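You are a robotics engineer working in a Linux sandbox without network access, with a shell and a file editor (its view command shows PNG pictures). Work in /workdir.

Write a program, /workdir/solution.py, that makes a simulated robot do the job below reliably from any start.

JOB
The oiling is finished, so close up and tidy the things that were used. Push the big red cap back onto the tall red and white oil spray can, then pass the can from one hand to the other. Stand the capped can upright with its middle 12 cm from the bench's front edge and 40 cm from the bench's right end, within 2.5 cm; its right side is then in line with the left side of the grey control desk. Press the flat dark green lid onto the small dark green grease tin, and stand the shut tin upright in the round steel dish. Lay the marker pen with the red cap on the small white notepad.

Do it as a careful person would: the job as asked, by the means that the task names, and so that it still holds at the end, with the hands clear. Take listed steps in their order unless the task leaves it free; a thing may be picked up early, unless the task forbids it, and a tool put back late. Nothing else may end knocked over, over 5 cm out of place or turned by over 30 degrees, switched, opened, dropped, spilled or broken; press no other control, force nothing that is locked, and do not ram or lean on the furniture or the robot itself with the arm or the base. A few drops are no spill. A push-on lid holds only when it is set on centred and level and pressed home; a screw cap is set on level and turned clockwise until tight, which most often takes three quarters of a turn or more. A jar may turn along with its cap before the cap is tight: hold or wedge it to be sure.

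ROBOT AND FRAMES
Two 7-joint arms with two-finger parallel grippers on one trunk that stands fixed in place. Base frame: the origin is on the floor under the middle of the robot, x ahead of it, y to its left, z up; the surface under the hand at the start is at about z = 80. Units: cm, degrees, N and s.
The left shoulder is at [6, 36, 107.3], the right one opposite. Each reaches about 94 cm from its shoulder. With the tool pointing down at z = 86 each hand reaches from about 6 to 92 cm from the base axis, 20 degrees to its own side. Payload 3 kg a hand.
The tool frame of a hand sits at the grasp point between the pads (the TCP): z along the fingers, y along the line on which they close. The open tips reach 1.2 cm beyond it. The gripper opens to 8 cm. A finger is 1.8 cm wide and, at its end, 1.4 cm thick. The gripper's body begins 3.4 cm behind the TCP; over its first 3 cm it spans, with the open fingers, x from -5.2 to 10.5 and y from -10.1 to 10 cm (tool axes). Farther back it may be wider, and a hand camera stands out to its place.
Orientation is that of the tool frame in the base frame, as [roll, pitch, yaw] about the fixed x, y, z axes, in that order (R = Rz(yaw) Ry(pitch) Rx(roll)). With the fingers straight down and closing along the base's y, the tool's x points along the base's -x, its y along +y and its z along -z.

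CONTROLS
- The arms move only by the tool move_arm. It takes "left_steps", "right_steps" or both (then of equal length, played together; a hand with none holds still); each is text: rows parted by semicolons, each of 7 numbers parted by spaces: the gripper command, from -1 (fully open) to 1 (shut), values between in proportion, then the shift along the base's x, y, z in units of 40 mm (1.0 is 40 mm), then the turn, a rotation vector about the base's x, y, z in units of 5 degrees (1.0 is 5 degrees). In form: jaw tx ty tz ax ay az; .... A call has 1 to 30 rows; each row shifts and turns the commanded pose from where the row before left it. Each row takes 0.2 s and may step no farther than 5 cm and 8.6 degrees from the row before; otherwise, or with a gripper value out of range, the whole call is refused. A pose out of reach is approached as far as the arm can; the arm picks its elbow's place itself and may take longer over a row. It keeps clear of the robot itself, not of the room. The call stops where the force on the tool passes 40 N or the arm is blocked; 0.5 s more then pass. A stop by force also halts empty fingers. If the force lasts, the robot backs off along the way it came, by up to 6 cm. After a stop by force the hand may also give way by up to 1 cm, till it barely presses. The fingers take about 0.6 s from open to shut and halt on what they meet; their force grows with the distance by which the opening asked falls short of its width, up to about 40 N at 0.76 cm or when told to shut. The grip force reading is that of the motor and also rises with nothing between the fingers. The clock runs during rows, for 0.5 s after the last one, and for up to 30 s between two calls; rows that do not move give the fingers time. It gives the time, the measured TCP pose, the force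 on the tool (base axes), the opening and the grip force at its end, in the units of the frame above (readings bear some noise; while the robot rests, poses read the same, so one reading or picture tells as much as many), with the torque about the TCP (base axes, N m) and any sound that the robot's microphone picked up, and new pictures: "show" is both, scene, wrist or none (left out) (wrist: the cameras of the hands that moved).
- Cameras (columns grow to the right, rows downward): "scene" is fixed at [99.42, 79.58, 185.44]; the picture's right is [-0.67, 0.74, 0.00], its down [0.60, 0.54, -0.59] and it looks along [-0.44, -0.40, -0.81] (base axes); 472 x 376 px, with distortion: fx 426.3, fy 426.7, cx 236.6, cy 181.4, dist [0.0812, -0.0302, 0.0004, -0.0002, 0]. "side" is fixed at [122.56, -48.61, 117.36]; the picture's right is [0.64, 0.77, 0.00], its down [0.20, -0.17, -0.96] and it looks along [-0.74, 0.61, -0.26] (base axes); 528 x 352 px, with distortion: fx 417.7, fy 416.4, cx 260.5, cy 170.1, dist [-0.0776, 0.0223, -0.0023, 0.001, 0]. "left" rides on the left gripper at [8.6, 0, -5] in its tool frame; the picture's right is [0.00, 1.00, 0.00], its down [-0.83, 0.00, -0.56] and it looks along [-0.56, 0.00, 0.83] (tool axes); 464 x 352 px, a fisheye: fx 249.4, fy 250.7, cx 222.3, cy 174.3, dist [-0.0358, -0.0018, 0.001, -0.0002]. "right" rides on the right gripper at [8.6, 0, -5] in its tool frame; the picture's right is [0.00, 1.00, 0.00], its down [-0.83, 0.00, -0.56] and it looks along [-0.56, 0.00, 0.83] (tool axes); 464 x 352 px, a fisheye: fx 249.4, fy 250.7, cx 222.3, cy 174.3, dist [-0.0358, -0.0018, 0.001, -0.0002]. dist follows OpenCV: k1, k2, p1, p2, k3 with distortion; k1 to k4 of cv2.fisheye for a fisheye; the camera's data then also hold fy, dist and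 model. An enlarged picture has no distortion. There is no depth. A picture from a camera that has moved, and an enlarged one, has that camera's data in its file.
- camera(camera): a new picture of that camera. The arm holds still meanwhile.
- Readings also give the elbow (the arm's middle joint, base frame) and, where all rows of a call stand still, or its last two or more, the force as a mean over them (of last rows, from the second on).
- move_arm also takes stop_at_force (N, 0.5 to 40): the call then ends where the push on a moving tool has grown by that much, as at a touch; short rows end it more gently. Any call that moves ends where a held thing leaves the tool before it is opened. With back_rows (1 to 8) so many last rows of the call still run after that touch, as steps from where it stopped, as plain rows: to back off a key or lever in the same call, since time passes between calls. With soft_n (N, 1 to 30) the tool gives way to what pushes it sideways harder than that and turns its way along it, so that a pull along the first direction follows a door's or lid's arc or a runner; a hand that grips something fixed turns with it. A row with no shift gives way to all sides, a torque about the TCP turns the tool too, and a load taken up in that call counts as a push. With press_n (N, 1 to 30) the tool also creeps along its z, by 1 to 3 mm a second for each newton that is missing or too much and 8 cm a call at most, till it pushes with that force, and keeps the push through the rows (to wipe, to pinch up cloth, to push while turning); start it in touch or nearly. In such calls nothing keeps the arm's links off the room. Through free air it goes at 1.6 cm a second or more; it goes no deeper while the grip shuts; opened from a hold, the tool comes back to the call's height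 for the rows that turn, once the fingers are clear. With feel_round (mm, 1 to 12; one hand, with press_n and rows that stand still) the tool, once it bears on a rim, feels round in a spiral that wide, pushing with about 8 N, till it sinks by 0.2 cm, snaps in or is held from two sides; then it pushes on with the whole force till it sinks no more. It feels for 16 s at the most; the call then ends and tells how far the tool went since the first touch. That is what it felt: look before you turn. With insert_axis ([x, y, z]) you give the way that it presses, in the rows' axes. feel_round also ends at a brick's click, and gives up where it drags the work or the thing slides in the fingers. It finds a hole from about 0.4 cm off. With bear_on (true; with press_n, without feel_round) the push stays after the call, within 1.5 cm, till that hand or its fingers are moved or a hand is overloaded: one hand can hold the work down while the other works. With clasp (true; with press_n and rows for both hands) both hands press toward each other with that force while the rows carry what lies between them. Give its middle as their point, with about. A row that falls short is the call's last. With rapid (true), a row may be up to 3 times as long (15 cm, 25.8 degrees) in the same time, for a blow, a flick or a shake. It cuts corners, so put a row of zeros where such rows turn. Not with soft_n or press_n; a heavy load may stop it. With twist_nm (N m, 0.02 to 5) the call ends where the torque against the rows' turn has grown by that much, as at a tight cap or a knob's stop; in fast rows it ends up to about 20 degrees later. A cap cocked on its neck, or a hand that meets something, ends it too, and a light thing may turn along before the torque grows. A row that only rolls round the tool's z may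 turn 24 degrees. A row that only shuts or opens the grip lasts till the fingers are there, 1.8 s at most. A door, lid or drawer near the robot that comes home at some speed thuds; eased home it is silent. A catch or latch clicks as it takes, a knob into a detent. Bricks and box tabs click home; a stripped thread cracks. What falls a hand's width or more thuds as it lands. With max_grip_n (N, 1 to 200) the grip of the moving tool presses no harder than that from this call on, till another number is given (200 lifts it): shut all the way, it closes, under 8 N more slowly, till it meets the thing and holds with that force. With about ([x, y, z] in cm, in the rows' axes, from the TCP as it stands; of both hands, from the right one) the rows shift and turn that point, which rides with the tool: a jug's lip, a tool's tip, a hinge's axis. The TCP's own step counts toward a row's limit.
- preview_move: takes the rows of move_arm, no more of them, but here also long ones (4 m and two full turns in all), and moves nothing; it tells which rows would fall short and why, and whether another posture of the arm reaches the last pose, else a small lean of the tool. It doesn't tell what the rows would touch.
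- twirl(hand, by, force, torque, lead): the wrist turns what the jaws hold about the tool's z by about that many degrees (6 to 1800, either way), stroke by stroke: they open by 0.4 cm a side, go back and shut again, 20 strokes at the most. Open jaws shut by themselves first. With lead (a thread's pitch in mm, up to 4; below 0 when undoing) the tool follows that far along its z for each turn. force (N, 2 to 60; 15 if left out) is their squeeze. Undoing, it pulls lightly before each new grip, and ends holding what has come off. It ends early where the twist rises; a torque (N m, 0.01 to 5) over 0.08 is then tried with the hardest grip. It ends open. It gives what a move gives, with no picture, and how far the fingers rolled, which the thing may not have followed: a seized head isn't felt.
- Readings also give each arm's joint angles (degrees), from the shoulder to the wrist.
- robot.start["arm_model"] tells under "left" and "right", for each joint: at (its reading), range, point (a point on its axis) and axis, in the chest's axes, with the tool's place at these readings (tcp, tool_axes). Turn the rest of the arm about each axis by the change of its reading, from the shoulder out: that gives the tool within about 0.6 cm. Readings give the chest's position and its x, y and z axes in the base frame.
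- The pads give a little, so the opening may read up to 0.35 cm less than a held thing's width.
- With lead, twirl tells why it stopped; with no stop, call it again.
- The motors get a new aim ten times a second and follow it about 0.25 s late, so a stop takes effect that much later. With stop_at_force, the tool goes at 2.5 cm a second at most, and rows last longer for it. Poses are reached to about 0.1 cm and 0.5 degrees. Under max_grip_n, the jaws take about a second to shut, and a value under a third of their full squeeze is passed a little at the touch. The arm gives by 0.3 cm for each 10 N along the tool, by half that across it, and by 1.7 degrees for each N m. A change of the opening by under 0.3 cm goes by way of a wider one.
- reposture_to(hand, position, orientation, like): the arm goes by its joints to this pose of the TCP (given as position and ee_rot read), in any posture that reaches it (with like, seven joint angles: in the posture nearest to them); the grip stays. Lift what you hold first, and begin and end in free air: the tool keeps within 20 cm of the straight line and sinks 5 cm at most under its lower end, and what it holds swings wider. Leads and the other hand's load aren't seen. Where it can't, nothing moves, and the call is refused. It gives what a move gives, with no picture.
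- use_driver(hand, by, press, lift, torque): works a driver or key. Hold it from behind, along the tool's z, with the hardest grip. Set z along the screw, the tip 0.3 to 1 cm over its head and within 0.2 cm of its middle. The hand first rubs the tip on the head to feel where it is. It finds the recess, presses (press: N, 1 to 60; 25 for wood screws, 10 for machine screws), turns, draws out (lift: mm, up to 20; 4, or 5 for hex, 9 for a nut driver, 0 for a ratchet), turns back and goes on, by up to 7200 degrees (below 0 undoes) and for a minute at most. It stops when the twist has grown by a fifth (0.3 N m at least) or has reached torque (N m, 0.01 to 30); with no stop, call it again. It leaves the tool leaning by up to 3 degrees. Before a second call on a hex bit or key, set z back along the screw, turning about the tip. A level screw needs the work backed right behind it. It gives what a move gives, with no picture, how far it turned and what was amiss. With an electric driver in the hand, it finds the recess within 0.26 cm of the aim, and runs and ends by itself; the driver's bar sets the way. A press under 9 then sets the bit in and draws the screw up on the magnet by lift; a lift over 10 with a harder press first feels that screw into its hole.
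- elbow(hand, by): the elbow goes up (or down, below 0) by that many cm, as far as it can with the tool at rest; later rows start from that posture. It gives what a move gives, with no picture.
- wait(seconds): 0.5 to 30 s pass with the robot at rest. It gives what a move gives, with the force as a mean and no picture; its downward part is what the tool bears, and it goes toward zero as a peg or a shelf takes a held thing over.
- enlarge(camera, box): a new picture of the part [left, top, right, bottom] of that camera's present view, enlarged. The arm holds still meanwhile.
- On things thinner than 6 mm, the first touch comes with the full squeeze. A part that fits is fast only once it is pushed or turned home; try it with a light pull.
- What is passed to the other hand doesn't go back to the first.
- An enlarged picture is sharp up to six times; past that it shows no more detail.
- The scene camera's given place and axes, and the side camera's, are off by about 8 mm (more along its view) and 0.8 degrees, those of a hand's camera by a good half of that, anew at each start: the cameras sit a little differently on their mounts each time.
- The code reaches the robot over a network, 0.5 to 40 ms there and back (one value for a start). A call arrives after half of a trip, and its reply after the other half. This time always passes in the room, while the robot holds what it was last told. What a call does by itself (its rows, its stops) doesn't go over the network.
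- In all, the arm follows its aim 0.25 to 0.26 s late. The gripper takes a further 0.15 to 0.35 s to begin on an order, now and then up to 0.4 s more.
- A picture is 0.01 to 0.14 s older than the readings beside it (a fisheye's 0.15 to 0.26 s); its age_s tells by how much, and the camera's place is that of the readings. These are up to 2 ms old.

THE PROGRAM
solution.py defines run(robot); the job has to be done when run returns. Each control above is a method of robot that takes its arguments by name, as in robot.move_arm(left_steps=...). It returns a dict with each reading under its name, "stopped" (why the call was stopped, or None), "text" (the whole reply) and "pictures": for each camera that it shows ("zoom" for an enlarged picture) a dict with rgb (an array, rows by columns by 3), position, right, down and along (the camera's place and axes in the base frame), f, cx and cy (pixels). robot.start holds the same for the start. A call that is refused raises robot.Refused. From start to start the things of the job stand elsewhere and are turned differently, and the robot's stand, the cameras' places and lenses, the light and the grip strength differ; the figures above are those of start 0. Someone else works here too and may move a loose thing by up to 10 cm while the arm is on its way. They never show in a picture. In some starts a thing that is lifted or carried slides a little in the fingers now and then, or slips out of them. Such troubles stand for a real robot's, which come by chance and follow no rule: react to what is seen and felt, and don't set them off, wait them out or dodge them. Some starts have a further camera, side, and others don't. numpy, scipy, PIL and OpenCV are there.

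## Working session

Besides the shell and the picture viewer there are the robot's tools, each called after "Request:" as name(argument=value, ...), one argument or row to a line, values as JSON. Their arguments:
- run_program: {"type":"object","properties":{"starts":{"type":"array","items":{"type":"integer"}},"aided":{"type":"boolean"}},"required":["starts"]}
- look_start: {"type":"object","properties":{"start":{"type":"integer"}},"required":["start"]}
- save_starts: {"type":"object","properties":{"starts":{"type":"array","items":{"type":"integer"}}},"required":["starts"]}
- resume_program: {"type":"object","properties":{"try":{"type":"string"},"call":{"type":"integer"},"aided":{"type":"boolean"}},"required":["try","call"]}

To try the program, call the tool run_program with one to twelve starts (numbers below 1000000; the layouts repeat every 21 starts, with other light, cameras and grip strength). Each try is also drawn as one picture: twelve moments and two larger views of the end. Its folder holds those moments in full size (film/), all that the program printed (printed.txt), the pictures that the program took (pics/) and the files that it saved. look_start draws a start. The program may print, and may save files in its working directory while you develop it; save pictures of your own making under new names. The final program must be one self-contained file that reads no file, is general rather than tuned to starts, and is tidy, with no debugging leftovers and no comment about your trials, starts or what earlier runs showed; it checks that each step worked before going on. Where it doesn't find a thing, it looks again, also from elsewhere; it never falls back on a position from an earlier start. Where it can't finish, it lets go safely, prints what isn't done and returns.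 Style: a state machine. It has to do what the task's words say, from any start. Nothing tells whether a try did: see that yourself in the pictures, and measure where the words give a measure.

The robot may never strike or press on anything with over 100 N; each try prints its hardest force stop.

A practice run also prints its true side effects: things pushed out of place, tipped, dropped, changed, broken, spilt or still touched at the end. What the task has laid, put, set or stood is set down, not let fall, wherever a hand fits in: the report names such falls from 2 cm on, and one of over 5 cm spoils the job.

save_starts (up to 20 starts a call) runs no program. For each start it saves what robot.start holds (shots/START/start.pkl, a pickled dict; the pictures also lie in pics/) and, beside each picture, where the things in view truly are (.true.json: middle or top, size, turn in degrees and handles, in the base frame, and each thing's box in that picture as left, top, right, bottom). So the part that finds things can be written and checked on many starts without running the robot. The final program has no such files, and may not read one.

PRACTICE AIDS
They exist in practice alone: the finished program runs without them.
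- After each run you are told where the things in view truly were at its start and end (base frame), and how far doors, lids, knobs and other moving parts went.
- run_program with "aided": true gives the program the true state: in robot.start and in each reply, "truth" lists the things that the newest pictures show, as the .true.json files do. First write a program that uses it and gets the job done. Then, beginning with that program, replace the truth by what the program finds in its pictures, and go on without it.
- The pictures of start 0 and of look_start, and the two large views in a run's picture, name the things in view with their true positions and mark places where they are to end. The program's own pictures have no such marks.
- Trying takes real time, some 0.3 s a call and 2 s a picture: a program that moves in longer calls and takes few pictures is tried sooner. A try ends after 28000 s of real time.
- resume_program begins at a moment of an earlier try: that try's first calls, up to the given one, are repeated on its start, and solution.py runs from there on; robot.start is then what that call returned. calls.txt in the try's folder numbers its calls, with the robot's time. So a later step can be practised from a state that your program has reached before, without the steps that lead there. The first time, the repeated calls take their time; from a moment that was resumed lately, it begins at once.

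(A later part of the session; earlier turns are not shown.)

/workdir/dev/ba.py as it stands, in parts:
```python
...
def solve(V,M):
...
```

View /workdir/dev/a.png

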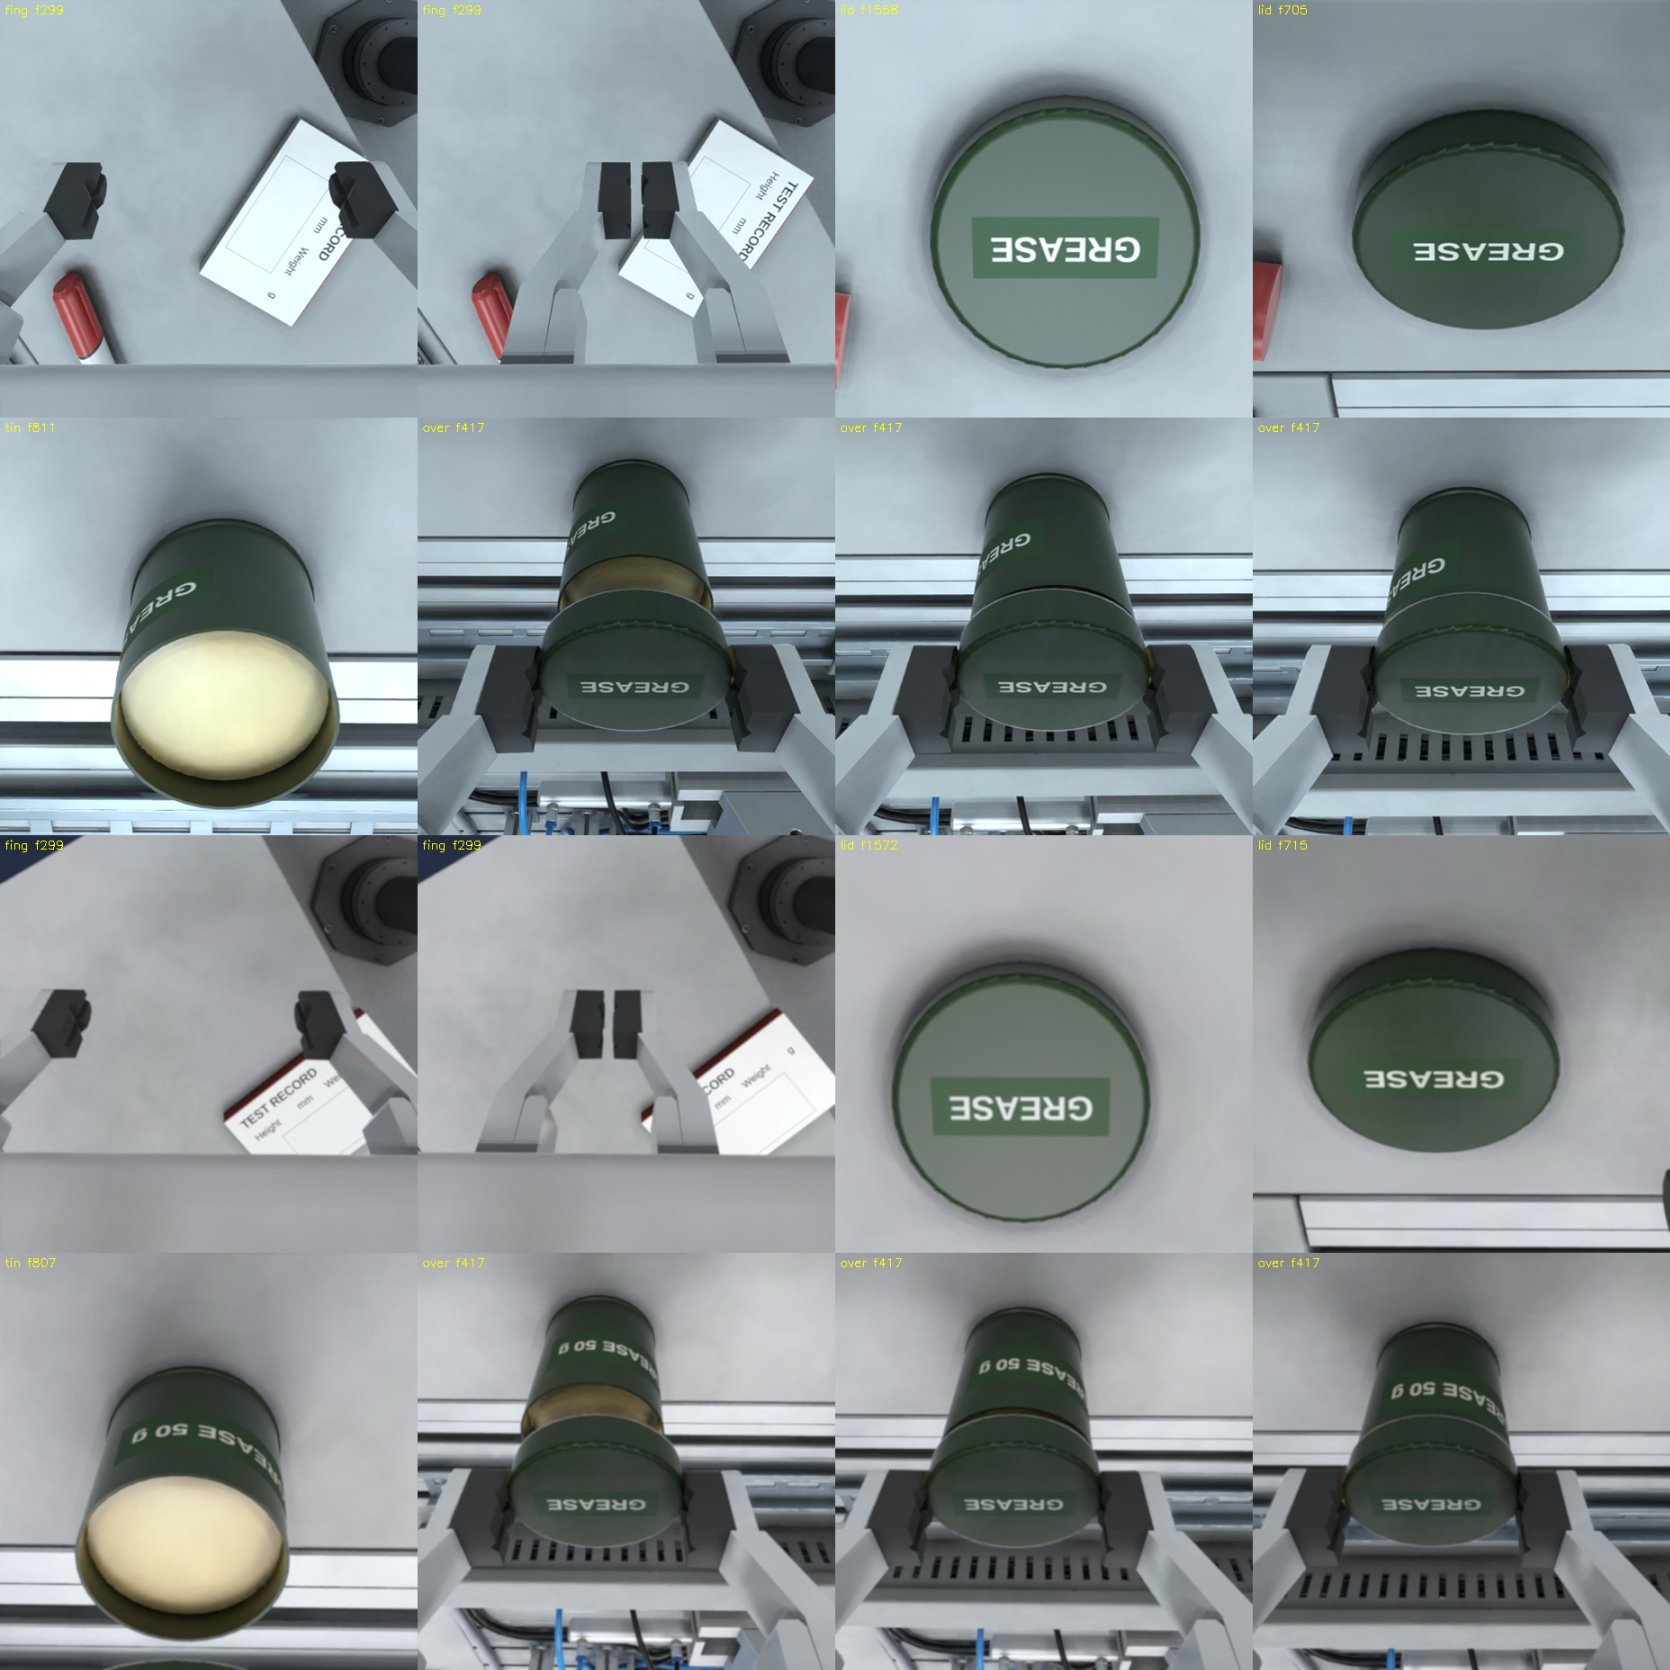

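```bash
mkdir -p /workdir/src; cd /workdir; cat > src/a_head.py <<'E'
"""Caps the oil can, passes it on and stands it; shuts the grease tin and
stands it in the dish; lays the marker pen on the notepad.

Lengths are in cm, angles in degrees, forces in N.  A pose of a hand is
[x, y, z, yaw, pitch]: at yaw 0 and pitch 0 the fingers point down and close
along the base's y; pitch turns the hand about the closing line, which thus
always stays level.
"""
import math
from dataclasses import dataclass, replace

import cv2
import numpy as np
from scipy.optimize import least_squares
from scipy.spatial.transform import Rotation

BENCH = 80.0                    # height of the bench top
CAN_PLACE = (12.0, 40.0)        # from the bench's front edge and right end
WORK_DEPTH = 28.0               # the equipment begins this far from the front edge
WORK_LENGTH = 105.0
UP = np.array([0.0, 0.0, 1.0])


class Setback(Exception):
    """A step did not work; the job goes on from a new look at the bench."""


def heading(yaw):
    """The level unit vector of that yaw."""
    return np.array([math.cos(math.radians(yaw)), math.sin(math.radians(yaw)), 0.0])


def wrapped(angle, period=360.0):
    return (angle + period / 2) % period - period / 2


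def unit(v):
    return v / (np.linalg.norm(v, axis=-1, keepdims=True) + 1e-12)


def tool_axes(poses):
    turn = Rotation.from_euler("yz", np.asarray(poses)[..., [4, 3]], degrees=True)
    return turn.as_matrix() @ np.diag([-1.0, 1.0, -1.0])


def raised(pose, by):
    return pose + [0.0, 0.0, by, 0.0, 0.0]


E
cat > src/b_world.py <<'E'
# --------------------------------------------------------------- the things

@dataclass(frozen=True)
class Solid:
    """An upright prism whose plan is a rectangle with a rounded border."""
    x: float
    y: float
    yaw: float
    half_length: float
    half_width: float
    border: float
    top: float

    def distance(self, points):
        c, s, _ = heading(self.yaw)
        dx, dy = points[..., 0] - self.x, points[..., 1] - self.y
        u = np.abs(c * dx + s * dy) - self.half_length
        v = np.abs(c * dy - s * dx) - self.half_width
        aside = outside(u, v) - self.border
        return outside(aside, points[..., 2] - self.top)


def outside(a, b):
    """Signed distance from the quadrant a < 0, b < 0."""
    return np.hypot(np.maximum(a, 0), np.maximum(b, 0)) + np.minimum(np.maximum(a, b), 0)


@dataclass(frozen=True)
class Kind:
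    radius: float
    length: float               # along its axis
    grip: float = 0.0           # height of the TCP over the bench when it is picked up


KINDS = {
    "can": Kind(3.3, 16.2), "capped can": Kind(3.3, 17.6, 16.0), "cap": Kind(3.3, 4.55, 3.0),
    "tin": Kind(2.25, 5.0, 3.4), "shut tin": Kind(2.35, 5.25, 3.2), "lid": Kind(2.35, 0.9, 1.38),
    "pen": Kind(0.9, 13.5, 1.5), "dish": Kind(7.5, 4.2), "pad": Kind(3.8, 12.7),
}
PAD_THICKNESS = 0.8
DISH_FLOOR = 1.4


@dataclass(frozen=True)
class Thing:
    """Where a thing is: its middle, what it rests on, and how it is turned."""
    kind: str
    x: float
    y: float
    yaw: float = 0.0
    lying: bool = False
    floor: float = BENCH

    @property
    def size(self):
        return KINDS[self.kind]

    @property
    def xy(self):
        return np.array([self.x, self.y])

    @property
    def height(self):
        if self.kind == "pad":
            return PAD_THICKNESS
        return 2 * self.size.radius if self.lying else self.size.length

    def at(self, xy, **changes):
        return replace(self, x=float(xy[0]), y=float(xy[1]), **changes)

    def gap(self, xy):
        return float(np.linalg.norm(self.xy - np.asarray(xy)[:2]))

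    def solid(self):
        top, radius = self.floor + self.height, self.size.radius
        if self.lying:
            return Solid(self.x, self.y, self.yaw, self.size.length / 2, radius, 0.0, top)
        return Solid(self.x, self.y, 0.0, 0.0, 0.0, radius, top)

    def footprint(self):
        """Points round its foot, level with the bench."""
        solid = self.solid()
        along, across = heading(solid.yaw), heading(solid.yaw + 90)
        turn = np.linspace(0, 2 * np.pi, 24, endpoint=False)[:, None]
        c, s = np.cos(turn), np.sin(turn)
        u = np.clip(1.42 * c, -1, 1) * solid.half_length + c * solid.border
        v = np.clip(1.42 * s, -1, 1) * solid.half_width + s * solid.border
        return np.array([self.x, self.y, BENCH]) + u * along + v * across


@dataclass(frozen=True)
class Bench:
    """The front right corner of the bench, and the way that leads inward from its front edge."""
    x: float
    y: float
    yaw: float

    def to_base(self, depth, length):
        return (np.array([self.x, self.y]) + np.multiply.outer(depth, heading(self.yaw)[:2])
                + np.multiply.outer(length, heading(self.yaw + 90)[:2]))

    def to_bench(self, xy):
        offset = np.asarray(xy)[..., :2] - [self.x, self.y]
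        return offset @ heading(self.yaw)[:2], offset @ heading(self.yaw + 90)[:2]

    def block(self, depths, lengths, height):
        x, y = self.to_base(np.mean(depths), np.mean(lengths))
        return Solid(x, y, self.yaw, np.ptp(depths) / 2, np.ptp(lengths) / 2, 0.0, BENCH + height)

    def equipment(self):
        """Bounds of the trays, terminals, cables and machines behind the work area."""
        return [self.block((29.5, 80), (-5, 45), 3.3), self.block((31, 80), (45, 160), 5.2),
                self.block((33, 80), (66, 86), 8.5), self.block((37, 80), (34, 160), 8.0),
                self.block((42, 80), (-5, 160), 34.0)]


E
cat > src/c_arm.py <<'E'
# ----------------------------------------------------------------- the arms

def box_points(xs, ys, zs, step=2.2):
    """Points on the faces of a box, as balls [x, y, z, radius] of no size."""
    ticks = [np.linspace(a, b, math.ceil((b - a) / step) + 1) for a, b in (xs, ys, zs)]
    grid = np.stack(np.meshgrid(*ticks), -1).reshape(-1, 3)
    on_face = ((grid == grid.min(0)) | (grid == grid.max(0))).any(1)
    return np.pad(grid[on_face], ((0, 0), (0, 1)))


HAND_BALLS = np.vstack([
    box_points((-3.2, 3.2), (-10.1, 10.1), (-9.0, -3.4), 2.9),
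    box_points((-5.2, -4.2), (-4.0, 4.0), (-9.0, -3.6), 2.9),
    box_points((5.0, 10.5), (-2.5, 2.5), (-8.0, -3.6), 2.9),
    [[0, 0, -back, 5.0] for back in (12, 16, 20, 23)],
    [[-4.6, side, -13, 2.6] for side in (-4.6, 4.6)],
])


def finger_balls(opening):
    return np.array([[0, side * (opening / 2 + out), z, radius] for side in (-1, 1)
                     for out, z, radius in ((0.7, 0.5, 0.8), (1.0, -1.0, 1.0), (1.5, -2.6, 1.2))])


class Linkage:
    """The kinematics of an arm, for many postures at once."""

    def __init__(self, start, side):
        model, chest = start["arm_model"][side], np.array(start["chest position"])
        frame = np.array(start["chest axes"])
        self.angles = np.radians(model["at"])
        self.limits = np.radians(model["range"])
        self.points = np.array(model["point"]) @ frame + chest
        self.axes = unit(np.array(model["axis"]) @ frame)
        self.tcp = np.array(model["tcp"]) @ frame + chest
        self.tool = (np.array(model["tool_axes"]) @ frame).T

    def forward(self, joints):
        turn, shift = np.tile(np.eye(3), (len(joints), 1, 1)), np.zeros((len(joints), 3))
        points, axes = [], []
        for point, axis, angle in zip(self.points, self.axes, (joints - self.angles).T):
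            points.append(turn @ point + shift)
            axes.append(turn @ axis)
            turn = turn @ Rotation.from_rotvec(angle[:, None] * axis).as_matrix()
            shift = points[-1] - turn @ point
        return turn @ self.tcp + shift, turn @ self.tool, np.stack(points, 1), np.stack(axes, 1)

    def follow(self, joints, poses, rounds):
        """Joint angles that come nearer to the poses, and by how many cm they still miss."""
        wanted = tool_axes(poses)
        for left in range(rounds, -1, -1):
            tcp, tool, points, axes = self.forward(joints)
            twist = Rotation.from_matrix(wanted @ tool.transpose(0, 2, 1)).as_rotvec()
            error = np.hstack([(poses[:, :3] - tcp) / 30, twist])
            if not left:
                return joints, 30 * np.linalg.norm(error, axis=1)
            effect = np.concatenate([np.cross(axes, tcp[:, None] - points) / 30, axes], 2)
            damped = effect.transpose(0, 2, 1) @ effect + 1e-3 * np.eye(6)
            step = (effect @ np.linalg.solve(damped, error[..., None]))[..., 0]
            step /= np.maximum(1, np.abs(step).max(1, keepdims=True) / 0.6)
            joints = np.clip(joints + step, *self.limits.T)

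    def slack(self, joints):
        """Degrees left to the nearest joint stop, or to a stretched elbow."""
        to_stop = np.minimum(joints - self.limits[:, 0], self.limits[:, 1] - joints).min(1)
        return np.minimum(np.degrees(to_stop), np.degrees(joints[:, 3]) - 36)

    def forearm_balls(self, joints):
        _, _, points, axes = self.forward(joints)
        elbow, wrist, hinge = points[:, 3], points[:, 5], axes[:, 5]
        back = unit(elbow - wrist)
        centres = [wrist, wrist + 7 * hinge, wrist - 2.5 * hinge, wrist + 7 * hinge + 8 * back,
                   wrist + 4 * hinge + 16 * back, wrist + 24 * back]
        return np.stack(centres, 1), np.array([5.8, 5.8, 5.3, 4.5, 5.0, 6.0])


class Arm:
    """One arm: where it is, what it would clear, and how it moves."""

    def __init__(self, robot, side):
        self.robot, self.side = robot, side
        self.outward = 1.0 if side == "left" else -1.0
        self.linkage = Linkage(robot.start, side)
        self.yaws = -self.outward * np.arange(-90.0, 226.0, 15.0)
        self.home = np.array([42.0, self.outward * 46, BENCH + 30, 0.0, 0.0])
        self.camera_shift = np.zeros(3)
        self.opening = 8.0
        self.load = None
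        self.pose = np.zeros(5)
        self.read(robot.start)

    def read(self, reply):
        self.position = np.array(reply[self.side + "_position"], float)
        self.axes = Rotation.from_euler("xyz", reply[self.side + "_ee_rot"], degrees=True).as_matrix()
        self.joints = np.radians(reply[self.side + "_joint angles"])
        self.width = reply[self.side + "_gripper_width"]
        self.force = np.array(reply.get(self.side + "_mean force", reply[self.side + "_wrist_force"]))
        self.torque = np.array(reply[self.side + "_wrist_torque"])
        yaw = math.degrees(math.atan2(-self.axes[0, 1], self.axes[1, 1]))
        pitch = math.degrees(math.atan2(self.axes[2, 0], -self.axes[2, 2]))
        self.pose = np.r_[self.position, self.pose[3] + wrapped(yaw - self.pose[3]), pitch]
        return reply

    def survey(self, poses, solids, opening=8.0, load=None):
        """For poses of any shape: the room round the arm, and its joints' slack."""
        flat = poses.reshape(-1, 5)
        joints = np.tile(self.joints, (len(flat), 1))
        for part in (0.2, 0.4, 0.6, 0.8):
            joints, _ = self.linkage.follow(joints, self.pose + part * (flat - self.pose), 1)
        joints, miss = self.linkage.follow(joints, flat, 5)
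        slack = np.where(miss < 0.3, self.linkage.slack(joints), -20 - miss)

        balls = np.vstack([HAND_BALLS, finger_balls(opening)])
        centres = flat[:, None, :3] + balls[:, :3] @ tool_axes(flat).transpose(0, 2, 1)
        forearm, forearm_radii = self.linkage.forearm_balls(joints)
        centres, radii = np.hstack([forearm, centres]), np.r_[forearm_radii, balls[:, 3]]
        body = len(forearm_radii) + len(HAND_BALLS)
        room = (centres[:, :body, 2] - radii[:body]).min(1) - BENCH
        if load is not None:
            centres = np.hstack([centres, flat[:, None, :3] + load])
            radii = np.r_[radii, np.zeros(len(load))]
        for solid in solids:
            room = np.minimum(room, (solid.distance(centres) - radii).min(1))
        return room.reshape(poses.shape[:-1]), slack.reshape(poses.shape[:-1])

    def play(self, steps, **options):
        """Plays rows [shift in cm, turn in degrees]; returns the last reply."""
        jaw = 1 - self.opening / 4
        rows = [" ".join(f"{v:.5f}" for v in (jaw, *step[:3] / 4, *step[3:] / 5)) for step in steps]
        for first in range(0, len(rows), 30):
            text = "; ".join(rows[first:first + 30])
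            reply = self.read(self.robot.move_arm(**{self.side + "_steps": text}, **options))
            if reply["stopped"]:
                break
        if self.load and self.width < self.load.width - 1.0:
            lost, self.load = self.load, None
            raise Setback(f"the {lost.name} slipped out of the {self.side} hand")
        return reply

    def rest(self, rows, **options):
        return self.play(np.zeros((rows, 6)), **options)

    def steps(self, poses, pace):
        """Rows that lead straight from pose to pose, with a halt at each corner."""
        steps, before, axes = [], self.pose, self.axes
        for pose in poses:
            change = pose - before
            count = math.ceil(max(np.linalg.norm(change[:3]) / pace, np.linalg.norm(change[3:]) / 7.5, 1))
            for after in tool_axes(np.linspace(before, pose, count + 1)[1:]):
                steps.append(np.r_[change[:3] / count, Rotation.from_matrix(after @ axes.T).as_rotvec(degrees=True)])
                axes = after
            steps.append(np.zeros(6))
            before = pose
        return np.array(steps[:-1])

    def error(self, pose):
        turn = Rotation.from_matrix(tool_axes(pose) @ self.axes.T).as_rotvec(degrees=True)
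        return np.r_[pose[:3] - self.position, turn]

    def move(self, *poses, pace=4.0, within=0.4):
        """Goes through the poses in free air, and ends within that much of the last."""
        for _ in range(3):
            steps = self.steps(poses, min(pace, 2.5) if self.load else pace)
            self.pose[3] = poses[-1][3]
            stopped = self.play(steps)["stopped"]
            if stopped:
                raise Setback(f"the {self.side} arm was stopped: {stopped}")
            error, poses = self.error(poses[-1]), poses[-1:]
            if np.linalg.norm(error[:3]) < max(within, 0.4) and np.linalg.norm(error[3:]) < 1.5:
                return self.settle(poses[-1], within)
        if np.linalg.norm(error[:3]) > 3:
            raise Setback(f"the {self.side} arm fell short of its aim")

    def settle(self, pose, within):
        for _ in range(6):
            error = self.error(pose)
            if np.linalg.norm(error[:3]) < within and np.linalg.norm(error[3:]) < 0.3 + 3 * within:
                break
            self.play([0.7 * error])

    def feel(self, pose, force, pace=0.5):
        """Goes slowly toward the pose; tells whether it met something."""
        return bool(self.play(self.steps([pose], pace), stop_at_force=force)["stopped"])

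    def set_opening(self, opening):
        self.opening = opening
        self.rest(1)


E
cat > src/d_plan.py <<'E'
# ----------------------------------------------------------------- planning

AMPLE_ROOM = 2.0
GOOD_ENOUGH = 0.7               # rating of a transfer that needs no thought of another
PITCHES = np.array([0.0, 8, -8, 16, -16, 26, -26])


@dataclass
class Load:
    """What a hand holds: the thing as it was picked up, and where the TCP was then."""
    name: str
    thing: Thing
    pose: np.ndarray
    width: float

    def hull(self):
        """Points round its underside, from the TCP, however the hand is turned."""
        solid = self.thing.solid()
        reach = math.hypot(solid.half_length, solid.half_width) + solid.border
        ring = [part * reach * heading(yaw) for yaw in range(0, 360, 30) for part in (0.5, 1)]
        return np.array(ring) + (self.thing.floor - self.pose[2]) * UP


@dataclass
class Transfer:
    rating: float
    arm: Arm
    pick: np.ndarray
    place: np.ndarray


def opening_for(thing):
    return min(8.0, 2 * thing.size.radius + 2.2)


def rate_grips(arm, point, yaws, pitches, solids, opening):
    """Poses [pitch, yaw] at the point, rated by the room there and on the way down."""
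    poses = np.array([[[*point, yaw, pitch] for yaw in yaws] for pitch in pitches])
    room, slack = arm.survey(np.stack([poses, raised(poses, 5.0)]), solids, opening)
    twist = np.abs(poses[..., 3] + 25 * arm.outward)
    rating = np.minimum(room.min(0), AMPLE_ROOM) - 0.06 * np.clip(14 - slack.min(0), 0, None) - 0.002 * twist
    return poses, np.where(slack.min(0) > 3, rating, -99.0)


def plan_transfer(arms, thing, target, solids, place_solids=None, steepest=16):
    """The best hand and poses to take a thing and put it down as target, tilted as before."""
    pitches = PITCHES[np.abs(PITCHES) <= steepest]
    opening, grip, best = opening_for(thing), thing.size.grip, None
    for arm in arms:
        pick_yaws, place_yaws, askew = arm.yaws, arm.yaws, 0.0
        if thing.lying:
            pick_yaws = wrapped(thing.yaw, 180) + np.array([-180.0, 0.0, 180.0])
            place_yaws = wrapped(target.yaw, 180) + np.arange(-270.0, 271.0, 15.0)
            askew = 0.015 * np.abs(wrapped(place_yaws - target.yaw, 180))
        picks, pick_rating = rate_grips(arm, [*thing.xy, thing.floor + grip], pick_yaws, pitches, solids, opening)
        places, place_rating = rate_grips(arm, [*target.xy, target.floor + grip], place_yaws, pitches,
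                                          solids if place_solids is None else place_solids, opening - 1)
        place_rating = place_rating - askew
        first, second = pick_rating.max(1), place_rating.max(1)
        rating = 0.8 * np.minimum(first, second) + 0.2 * np.maximum(first, second) - 0.035 * np.abs(pitches)
        k = int(rating.argmax())
        if best is None or rating[k] > best.rating:
            best = Transfer(rating[k], arm, picks[k, pick_rating[k].argmax()], places[k, place_rating[k].argmax()])
    return best


def plan_route(arm, goal, solids):
    """Up, across and down to the goal, at a height that clears everything."""
    start = arm.pose
    near = np.linalg.norm(goal[:2] - start[:2]) < 3 and np.abs(goal[3:] - start[3:]).max() < 10
    lowest = max(start[2], goal[2], 0 if arm.load or near else BENCH + 21)
    heights = lowest + np.arange(0.0, 27.0, 2.0)
    legs = np.tile(np.linspace(start, goal, 24), (len(heights), 1, 1))
    legs[..., 2] = heights[:, None]
    room, _ = arm.survey(legs, solids, max(arm.opening, arm.width), arm.load.hull() if arm.load else None)
    wanted = np.minimum(3.0, np.linspace(room[0, 0], room[0, -1], 24).clip(0.5) + np.hanning(24) * 6)
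    k = int(np.argmax(np.minimum((room - wanted).min(1), 0) - 0.01 * heights))
    return legs[k, 0], legs[k, -1], goal


E
cat > dev/offl.py <<'E'
import sys,pickle,time,types
src=''.join(open(f'/workdir/src/{f}.py').read() for f in ('a_head','b_world','c_arm','d_plan'))
exec(src)
np.set_printoptions(precision=1,suppress=True,linewidth=200)
L=pickle.load(open('/workdir/dev/layouts.pkl','rb'))
def setup(s):
    robot=types.SimpleNamespace(start=pickle.load(open(f'/workdir/shots/{s}/start.pkl','rb')))
    l=L[s]; b=Bench(*l['bench'][:2],0); l.setdefault('cap',(b.x+21,b.y+80,0))
    T={n:Thing(n,*l[n],lying=n in('pen','pad')) for n in l if n!='bench'}
    return Arm(robot,'left'),Arm(robot,'right'),b,T
if __name__=='__main__':
  for s in range(21):
    le,ri,b,T=setup(s); t0=time.time()
    sol=lambda T,*ex:[t.solid() for n,t in T.items() if n not in ex]+b.equipment()
    f=lambda p:'%4.1f %s %4.0f/%4.0f p%3.0f'%(p.rating,p.arm.side[0],p.pick[3],p.place[3],p.pick[4])
    out=[]
    out.append('cap '+f(plan_transfer([le],T['cap'],T['cap'].at(T['can'].xy,floor=93),sol(T,'cap'),sol(T,'cap','can'),8)))
    out.append('lid0 '+f(plan_transfer([le,ri],T['lid'],T['lid'],sol(T,'lid'))))
    del T['cap']; T['can']=Thing('capped can',*b.to_base(*CAN_PLACE))
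    out.append('lid '+f(plan_transfer([le,ri],T['lid'],T['lid'],sol(T,'lid'))))
    out.append('on '+f(plan_transfer([le,ri],T['lid'].at(T['tin'].xy,floor=84.3),T['lid'].at(T['tin'].xy,floor=84.3),sol(T,'lid','tin'),steepest=0)))
    del T['lid']
    out.append('tin '+f(plan_transfer([le,ri],T['tin'],T['tin'].at(T['dish'].xy,floor=81.4),sol(T,'tin'),sol(T,'tin','dish'),26)))
    del T['tin']
    out.append('pen '+f(plan_transfer([le,ri],T['pen'],T['pen'].at(T['pad'].xy,floor=80.8,yaw=T['pad'].yaw),sol(T,'pen'),sol(T,'pen','pad'),26)))
    print('%2d'%s,' | '.join(out),'%.1f'%(time.time()-t0))
E
python3 dev/offl.py
```

```text
 0 cap  1.4 l  -60/ -30 p -8 | lid0  1.6 r   30/  30 p -8 | lid  0.1 l  -45/ -45 p  8 | on  2.0 l  -30/ -30 p  0 | tin  2.0 l  -15/ -30 p  0 | pen  1.0 r   90/  87 p  0 1.4
 1 cap  1.4 l  -60/ -30 p -8 | lid0  0.5 r  -45/ -75 p  8 | lid -0.5 r  -45/ -45 p  8 | on  0.4 l -150/-150 p  0 | tin  1.0 r  225/  30 p -8 | pen  1.0 r   90/  71 p  0 1.5
 2 cap  2.0 l  -30/ -30 p  0 | lid0  0.7 r   60/  60 p -8 | lid -0.1 l  -45/ -45 p  8 | on  2.0 l  -15/ -15 p  0 | tin  1.7 l  -15/ -45 p  0 | pen  1.0 r   90/  69 p  0 1.3
 3 cap  1.4 l  -60/ -30 p -8 | lid0  1.1 r   60/  60 p  0 | lid -0.5 l   45/  45 p  8 | on  2.0 l  -15/ -15 p  0 | tin  1.8 l   -0/ -30 p  0 | pen  1.2 r   79/  28 p  0 1.2
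 4 cap  1.4 l  -60/ -30 p -8 | lid0  0.5 r   45/  45 p-16 | lid -0.5 r  -45/ -45 p  8 | on  2.0 l  -30/ -30 p  0 | tin  1.7 l  -15/ -45 p  0 | pen  0.6 r   90/ -34 p  0 1.5
 5 cap  1.4 l  -60/ -30 p -8 | lid0  1.6 r   30/  30 p -8 | lid -0.5 r   30/  30 p 16 | on  2.0 l  -15/ -15 p  0 | tin  1.8 l   -0/ -30 p  0 | pen  1.3 r   84/ 202 p  0 1.6
 6 cap  1.7 l  -30/ -30 p -8 | lid0  1.7 r   15/  15 p  0 | lid  0.0 l  -45/ -45 p  8 | on  2.0 r   15/  15 p  0 | tin  2.0 l   -0/ -30 p  0 | pen  1.0 r   90/ 205 p  0 1.5
 7 cap  2.0 l  -30/ -30 p  0 | lid0  1.5 r   30/  30 p -8 | lid -0.5 r   30/  30 p 16 | on  2.0 l  -15/ -15 p  0 | tin  1.8 l   -0/ -30 p  0 | pen  0.7 r   80/  30 p  0 1.5
 8 cap  2.0 l  -30/ -30 p  0 | lid0  1.2 r   30/  30 p -8 | lid  0.1 l  -45/ -45 p  8 | on  2.0 l  -15/ -15 p  0 | tin  2.0 l   -0/ -30 p  0 | pen  1.9 r  -25/  10 p  0 1.7
 9 cap  1.7 l  -30/ -30 p -8 | lid0  1.6 r   30/  30 p -8 | lid -0.5 r   30/  30 p 16 | on  2.0 l  -15/ -15 p  0 | tin  1.8 l   -0/ -30 p  0 | pen  1.8 r  105/  48 p  0 1.6
10 cap  1.3 l  -90/ -30 p  0 | lid0  0.3 l  -60/ -75 p  8 | lid -0.1 l  -45/ -45 p  8 | on  1.7 l -165/-165 p  0 | tin  1.6 l -165/ -30 p  0 | pen  1.5 r  -59/  46 p  0 1.5
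11 cap  1.4 l  -60/ -30 p -8 | lid0  1.6 r   30/  30 p -8 | lid -0.5 r  -45/ -45 p  8 | on -99.0 l   90/  90 p  0 | tin  0.6 l -195/ -30 p 16 | pen  1.6 r   97/  42 p  0 1.5
12 cap  2.0 l  -30/ -30 p  0 | lid0  0.8 l  -60/ -75 p  0 | lid -0.3 l  -60/ -45 p  8 | on -0.4 l   -0/  -0 p  0 | tin  1.0 l   -0/ -30 p-26 | pen  0.8 r    2/ -77 p 16 1.5
13 cap  2.0 l  -30/ -30 p  0 | lid0  1.8 l   -0/  -0 p  0 | lid -0.1 l   30/  30 p  8 | on  0.7 l  -90/ -90 p  0 | tin  1.1 l  -90/ -30 p -8 | pen  1.1 r   90/  20 p  0 1.4
14 cap  1.4 l  -60/ -30 p -8 | lid0  0.6 l  -45/ -75 p  8 | lid  0.0 l  -45/ -45 p  8 | on  0.1 r   75/  75 p  0 | tin  1.0 l -135/ -30 p-16 | pen  1.0 r   90/ -60 p  0 1.6
15 cap  2.0 l  -30/ -30 p  0 | lid0  2.0 l   -0/  -0 p  0 | lid -0.5 r   30/  30 p 16 | on  2.0 l  -30/ -30 p  0 | tin  1.9 l   -0/ -30 p  0 | pen  1.5 r  106/  -3 p  0 1.7
16 cap  1.7 l  -30/ -30 p -8 | lid0  1.8 r    0/   0 p  0 | lid -0.5 r  -45/ -45 p  8 | on  2.0 l  -30/ -30 p  0 | tin  2.0 l  -30/ -30 p  0 | pen -0.1 r   90/   7 p  0 1.6
17 cap  1.6 l  -45/ -30 p -8 | lid0  1.6 r   30/  30 p -8 | lid -0.5 r   30/  30 p 16 | on  2.0 l  -15/ -15 p  0 | tin  1.8 l   -0/ -30 p  0 | pen  1.5 r  111/  74 p  0 1.7
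18 cap  1.7 l  -30/ -30 p -8 | lid0  1.6 r   30/  30 p -8 | lid -0.8 r  -60/ -60 p  8 | on  2.0 l  -30/ -30 p  0 | tin  1.9 l   -0/ -30 p  0 | pen  1.6 r   51/  90 p  0 1.7
19 cap  1.2 l -195/ -30 p  8 | lid0  1.9 l   -0/  -0 p  0 | lid -0.1 l   30/  30 p  8 | on  0.9 l  -75/ -75 p  0 | tin  1.6 l  -75/ -30 p -8 | pen  1.6 r   71/  36 p  0 1.6
20 cap  2.0 l  -30/ -30 p  0 | lid0  1.4 l  -15/ -15 p  0 | lid -0.0 l  -45/ -45 p  8 | on  2.0 l  -30/ -30 p  0 | tin  1.8 l   -0/ -30 p  0 | pen  1.2 r   79/ 227 p  0 1.5
```

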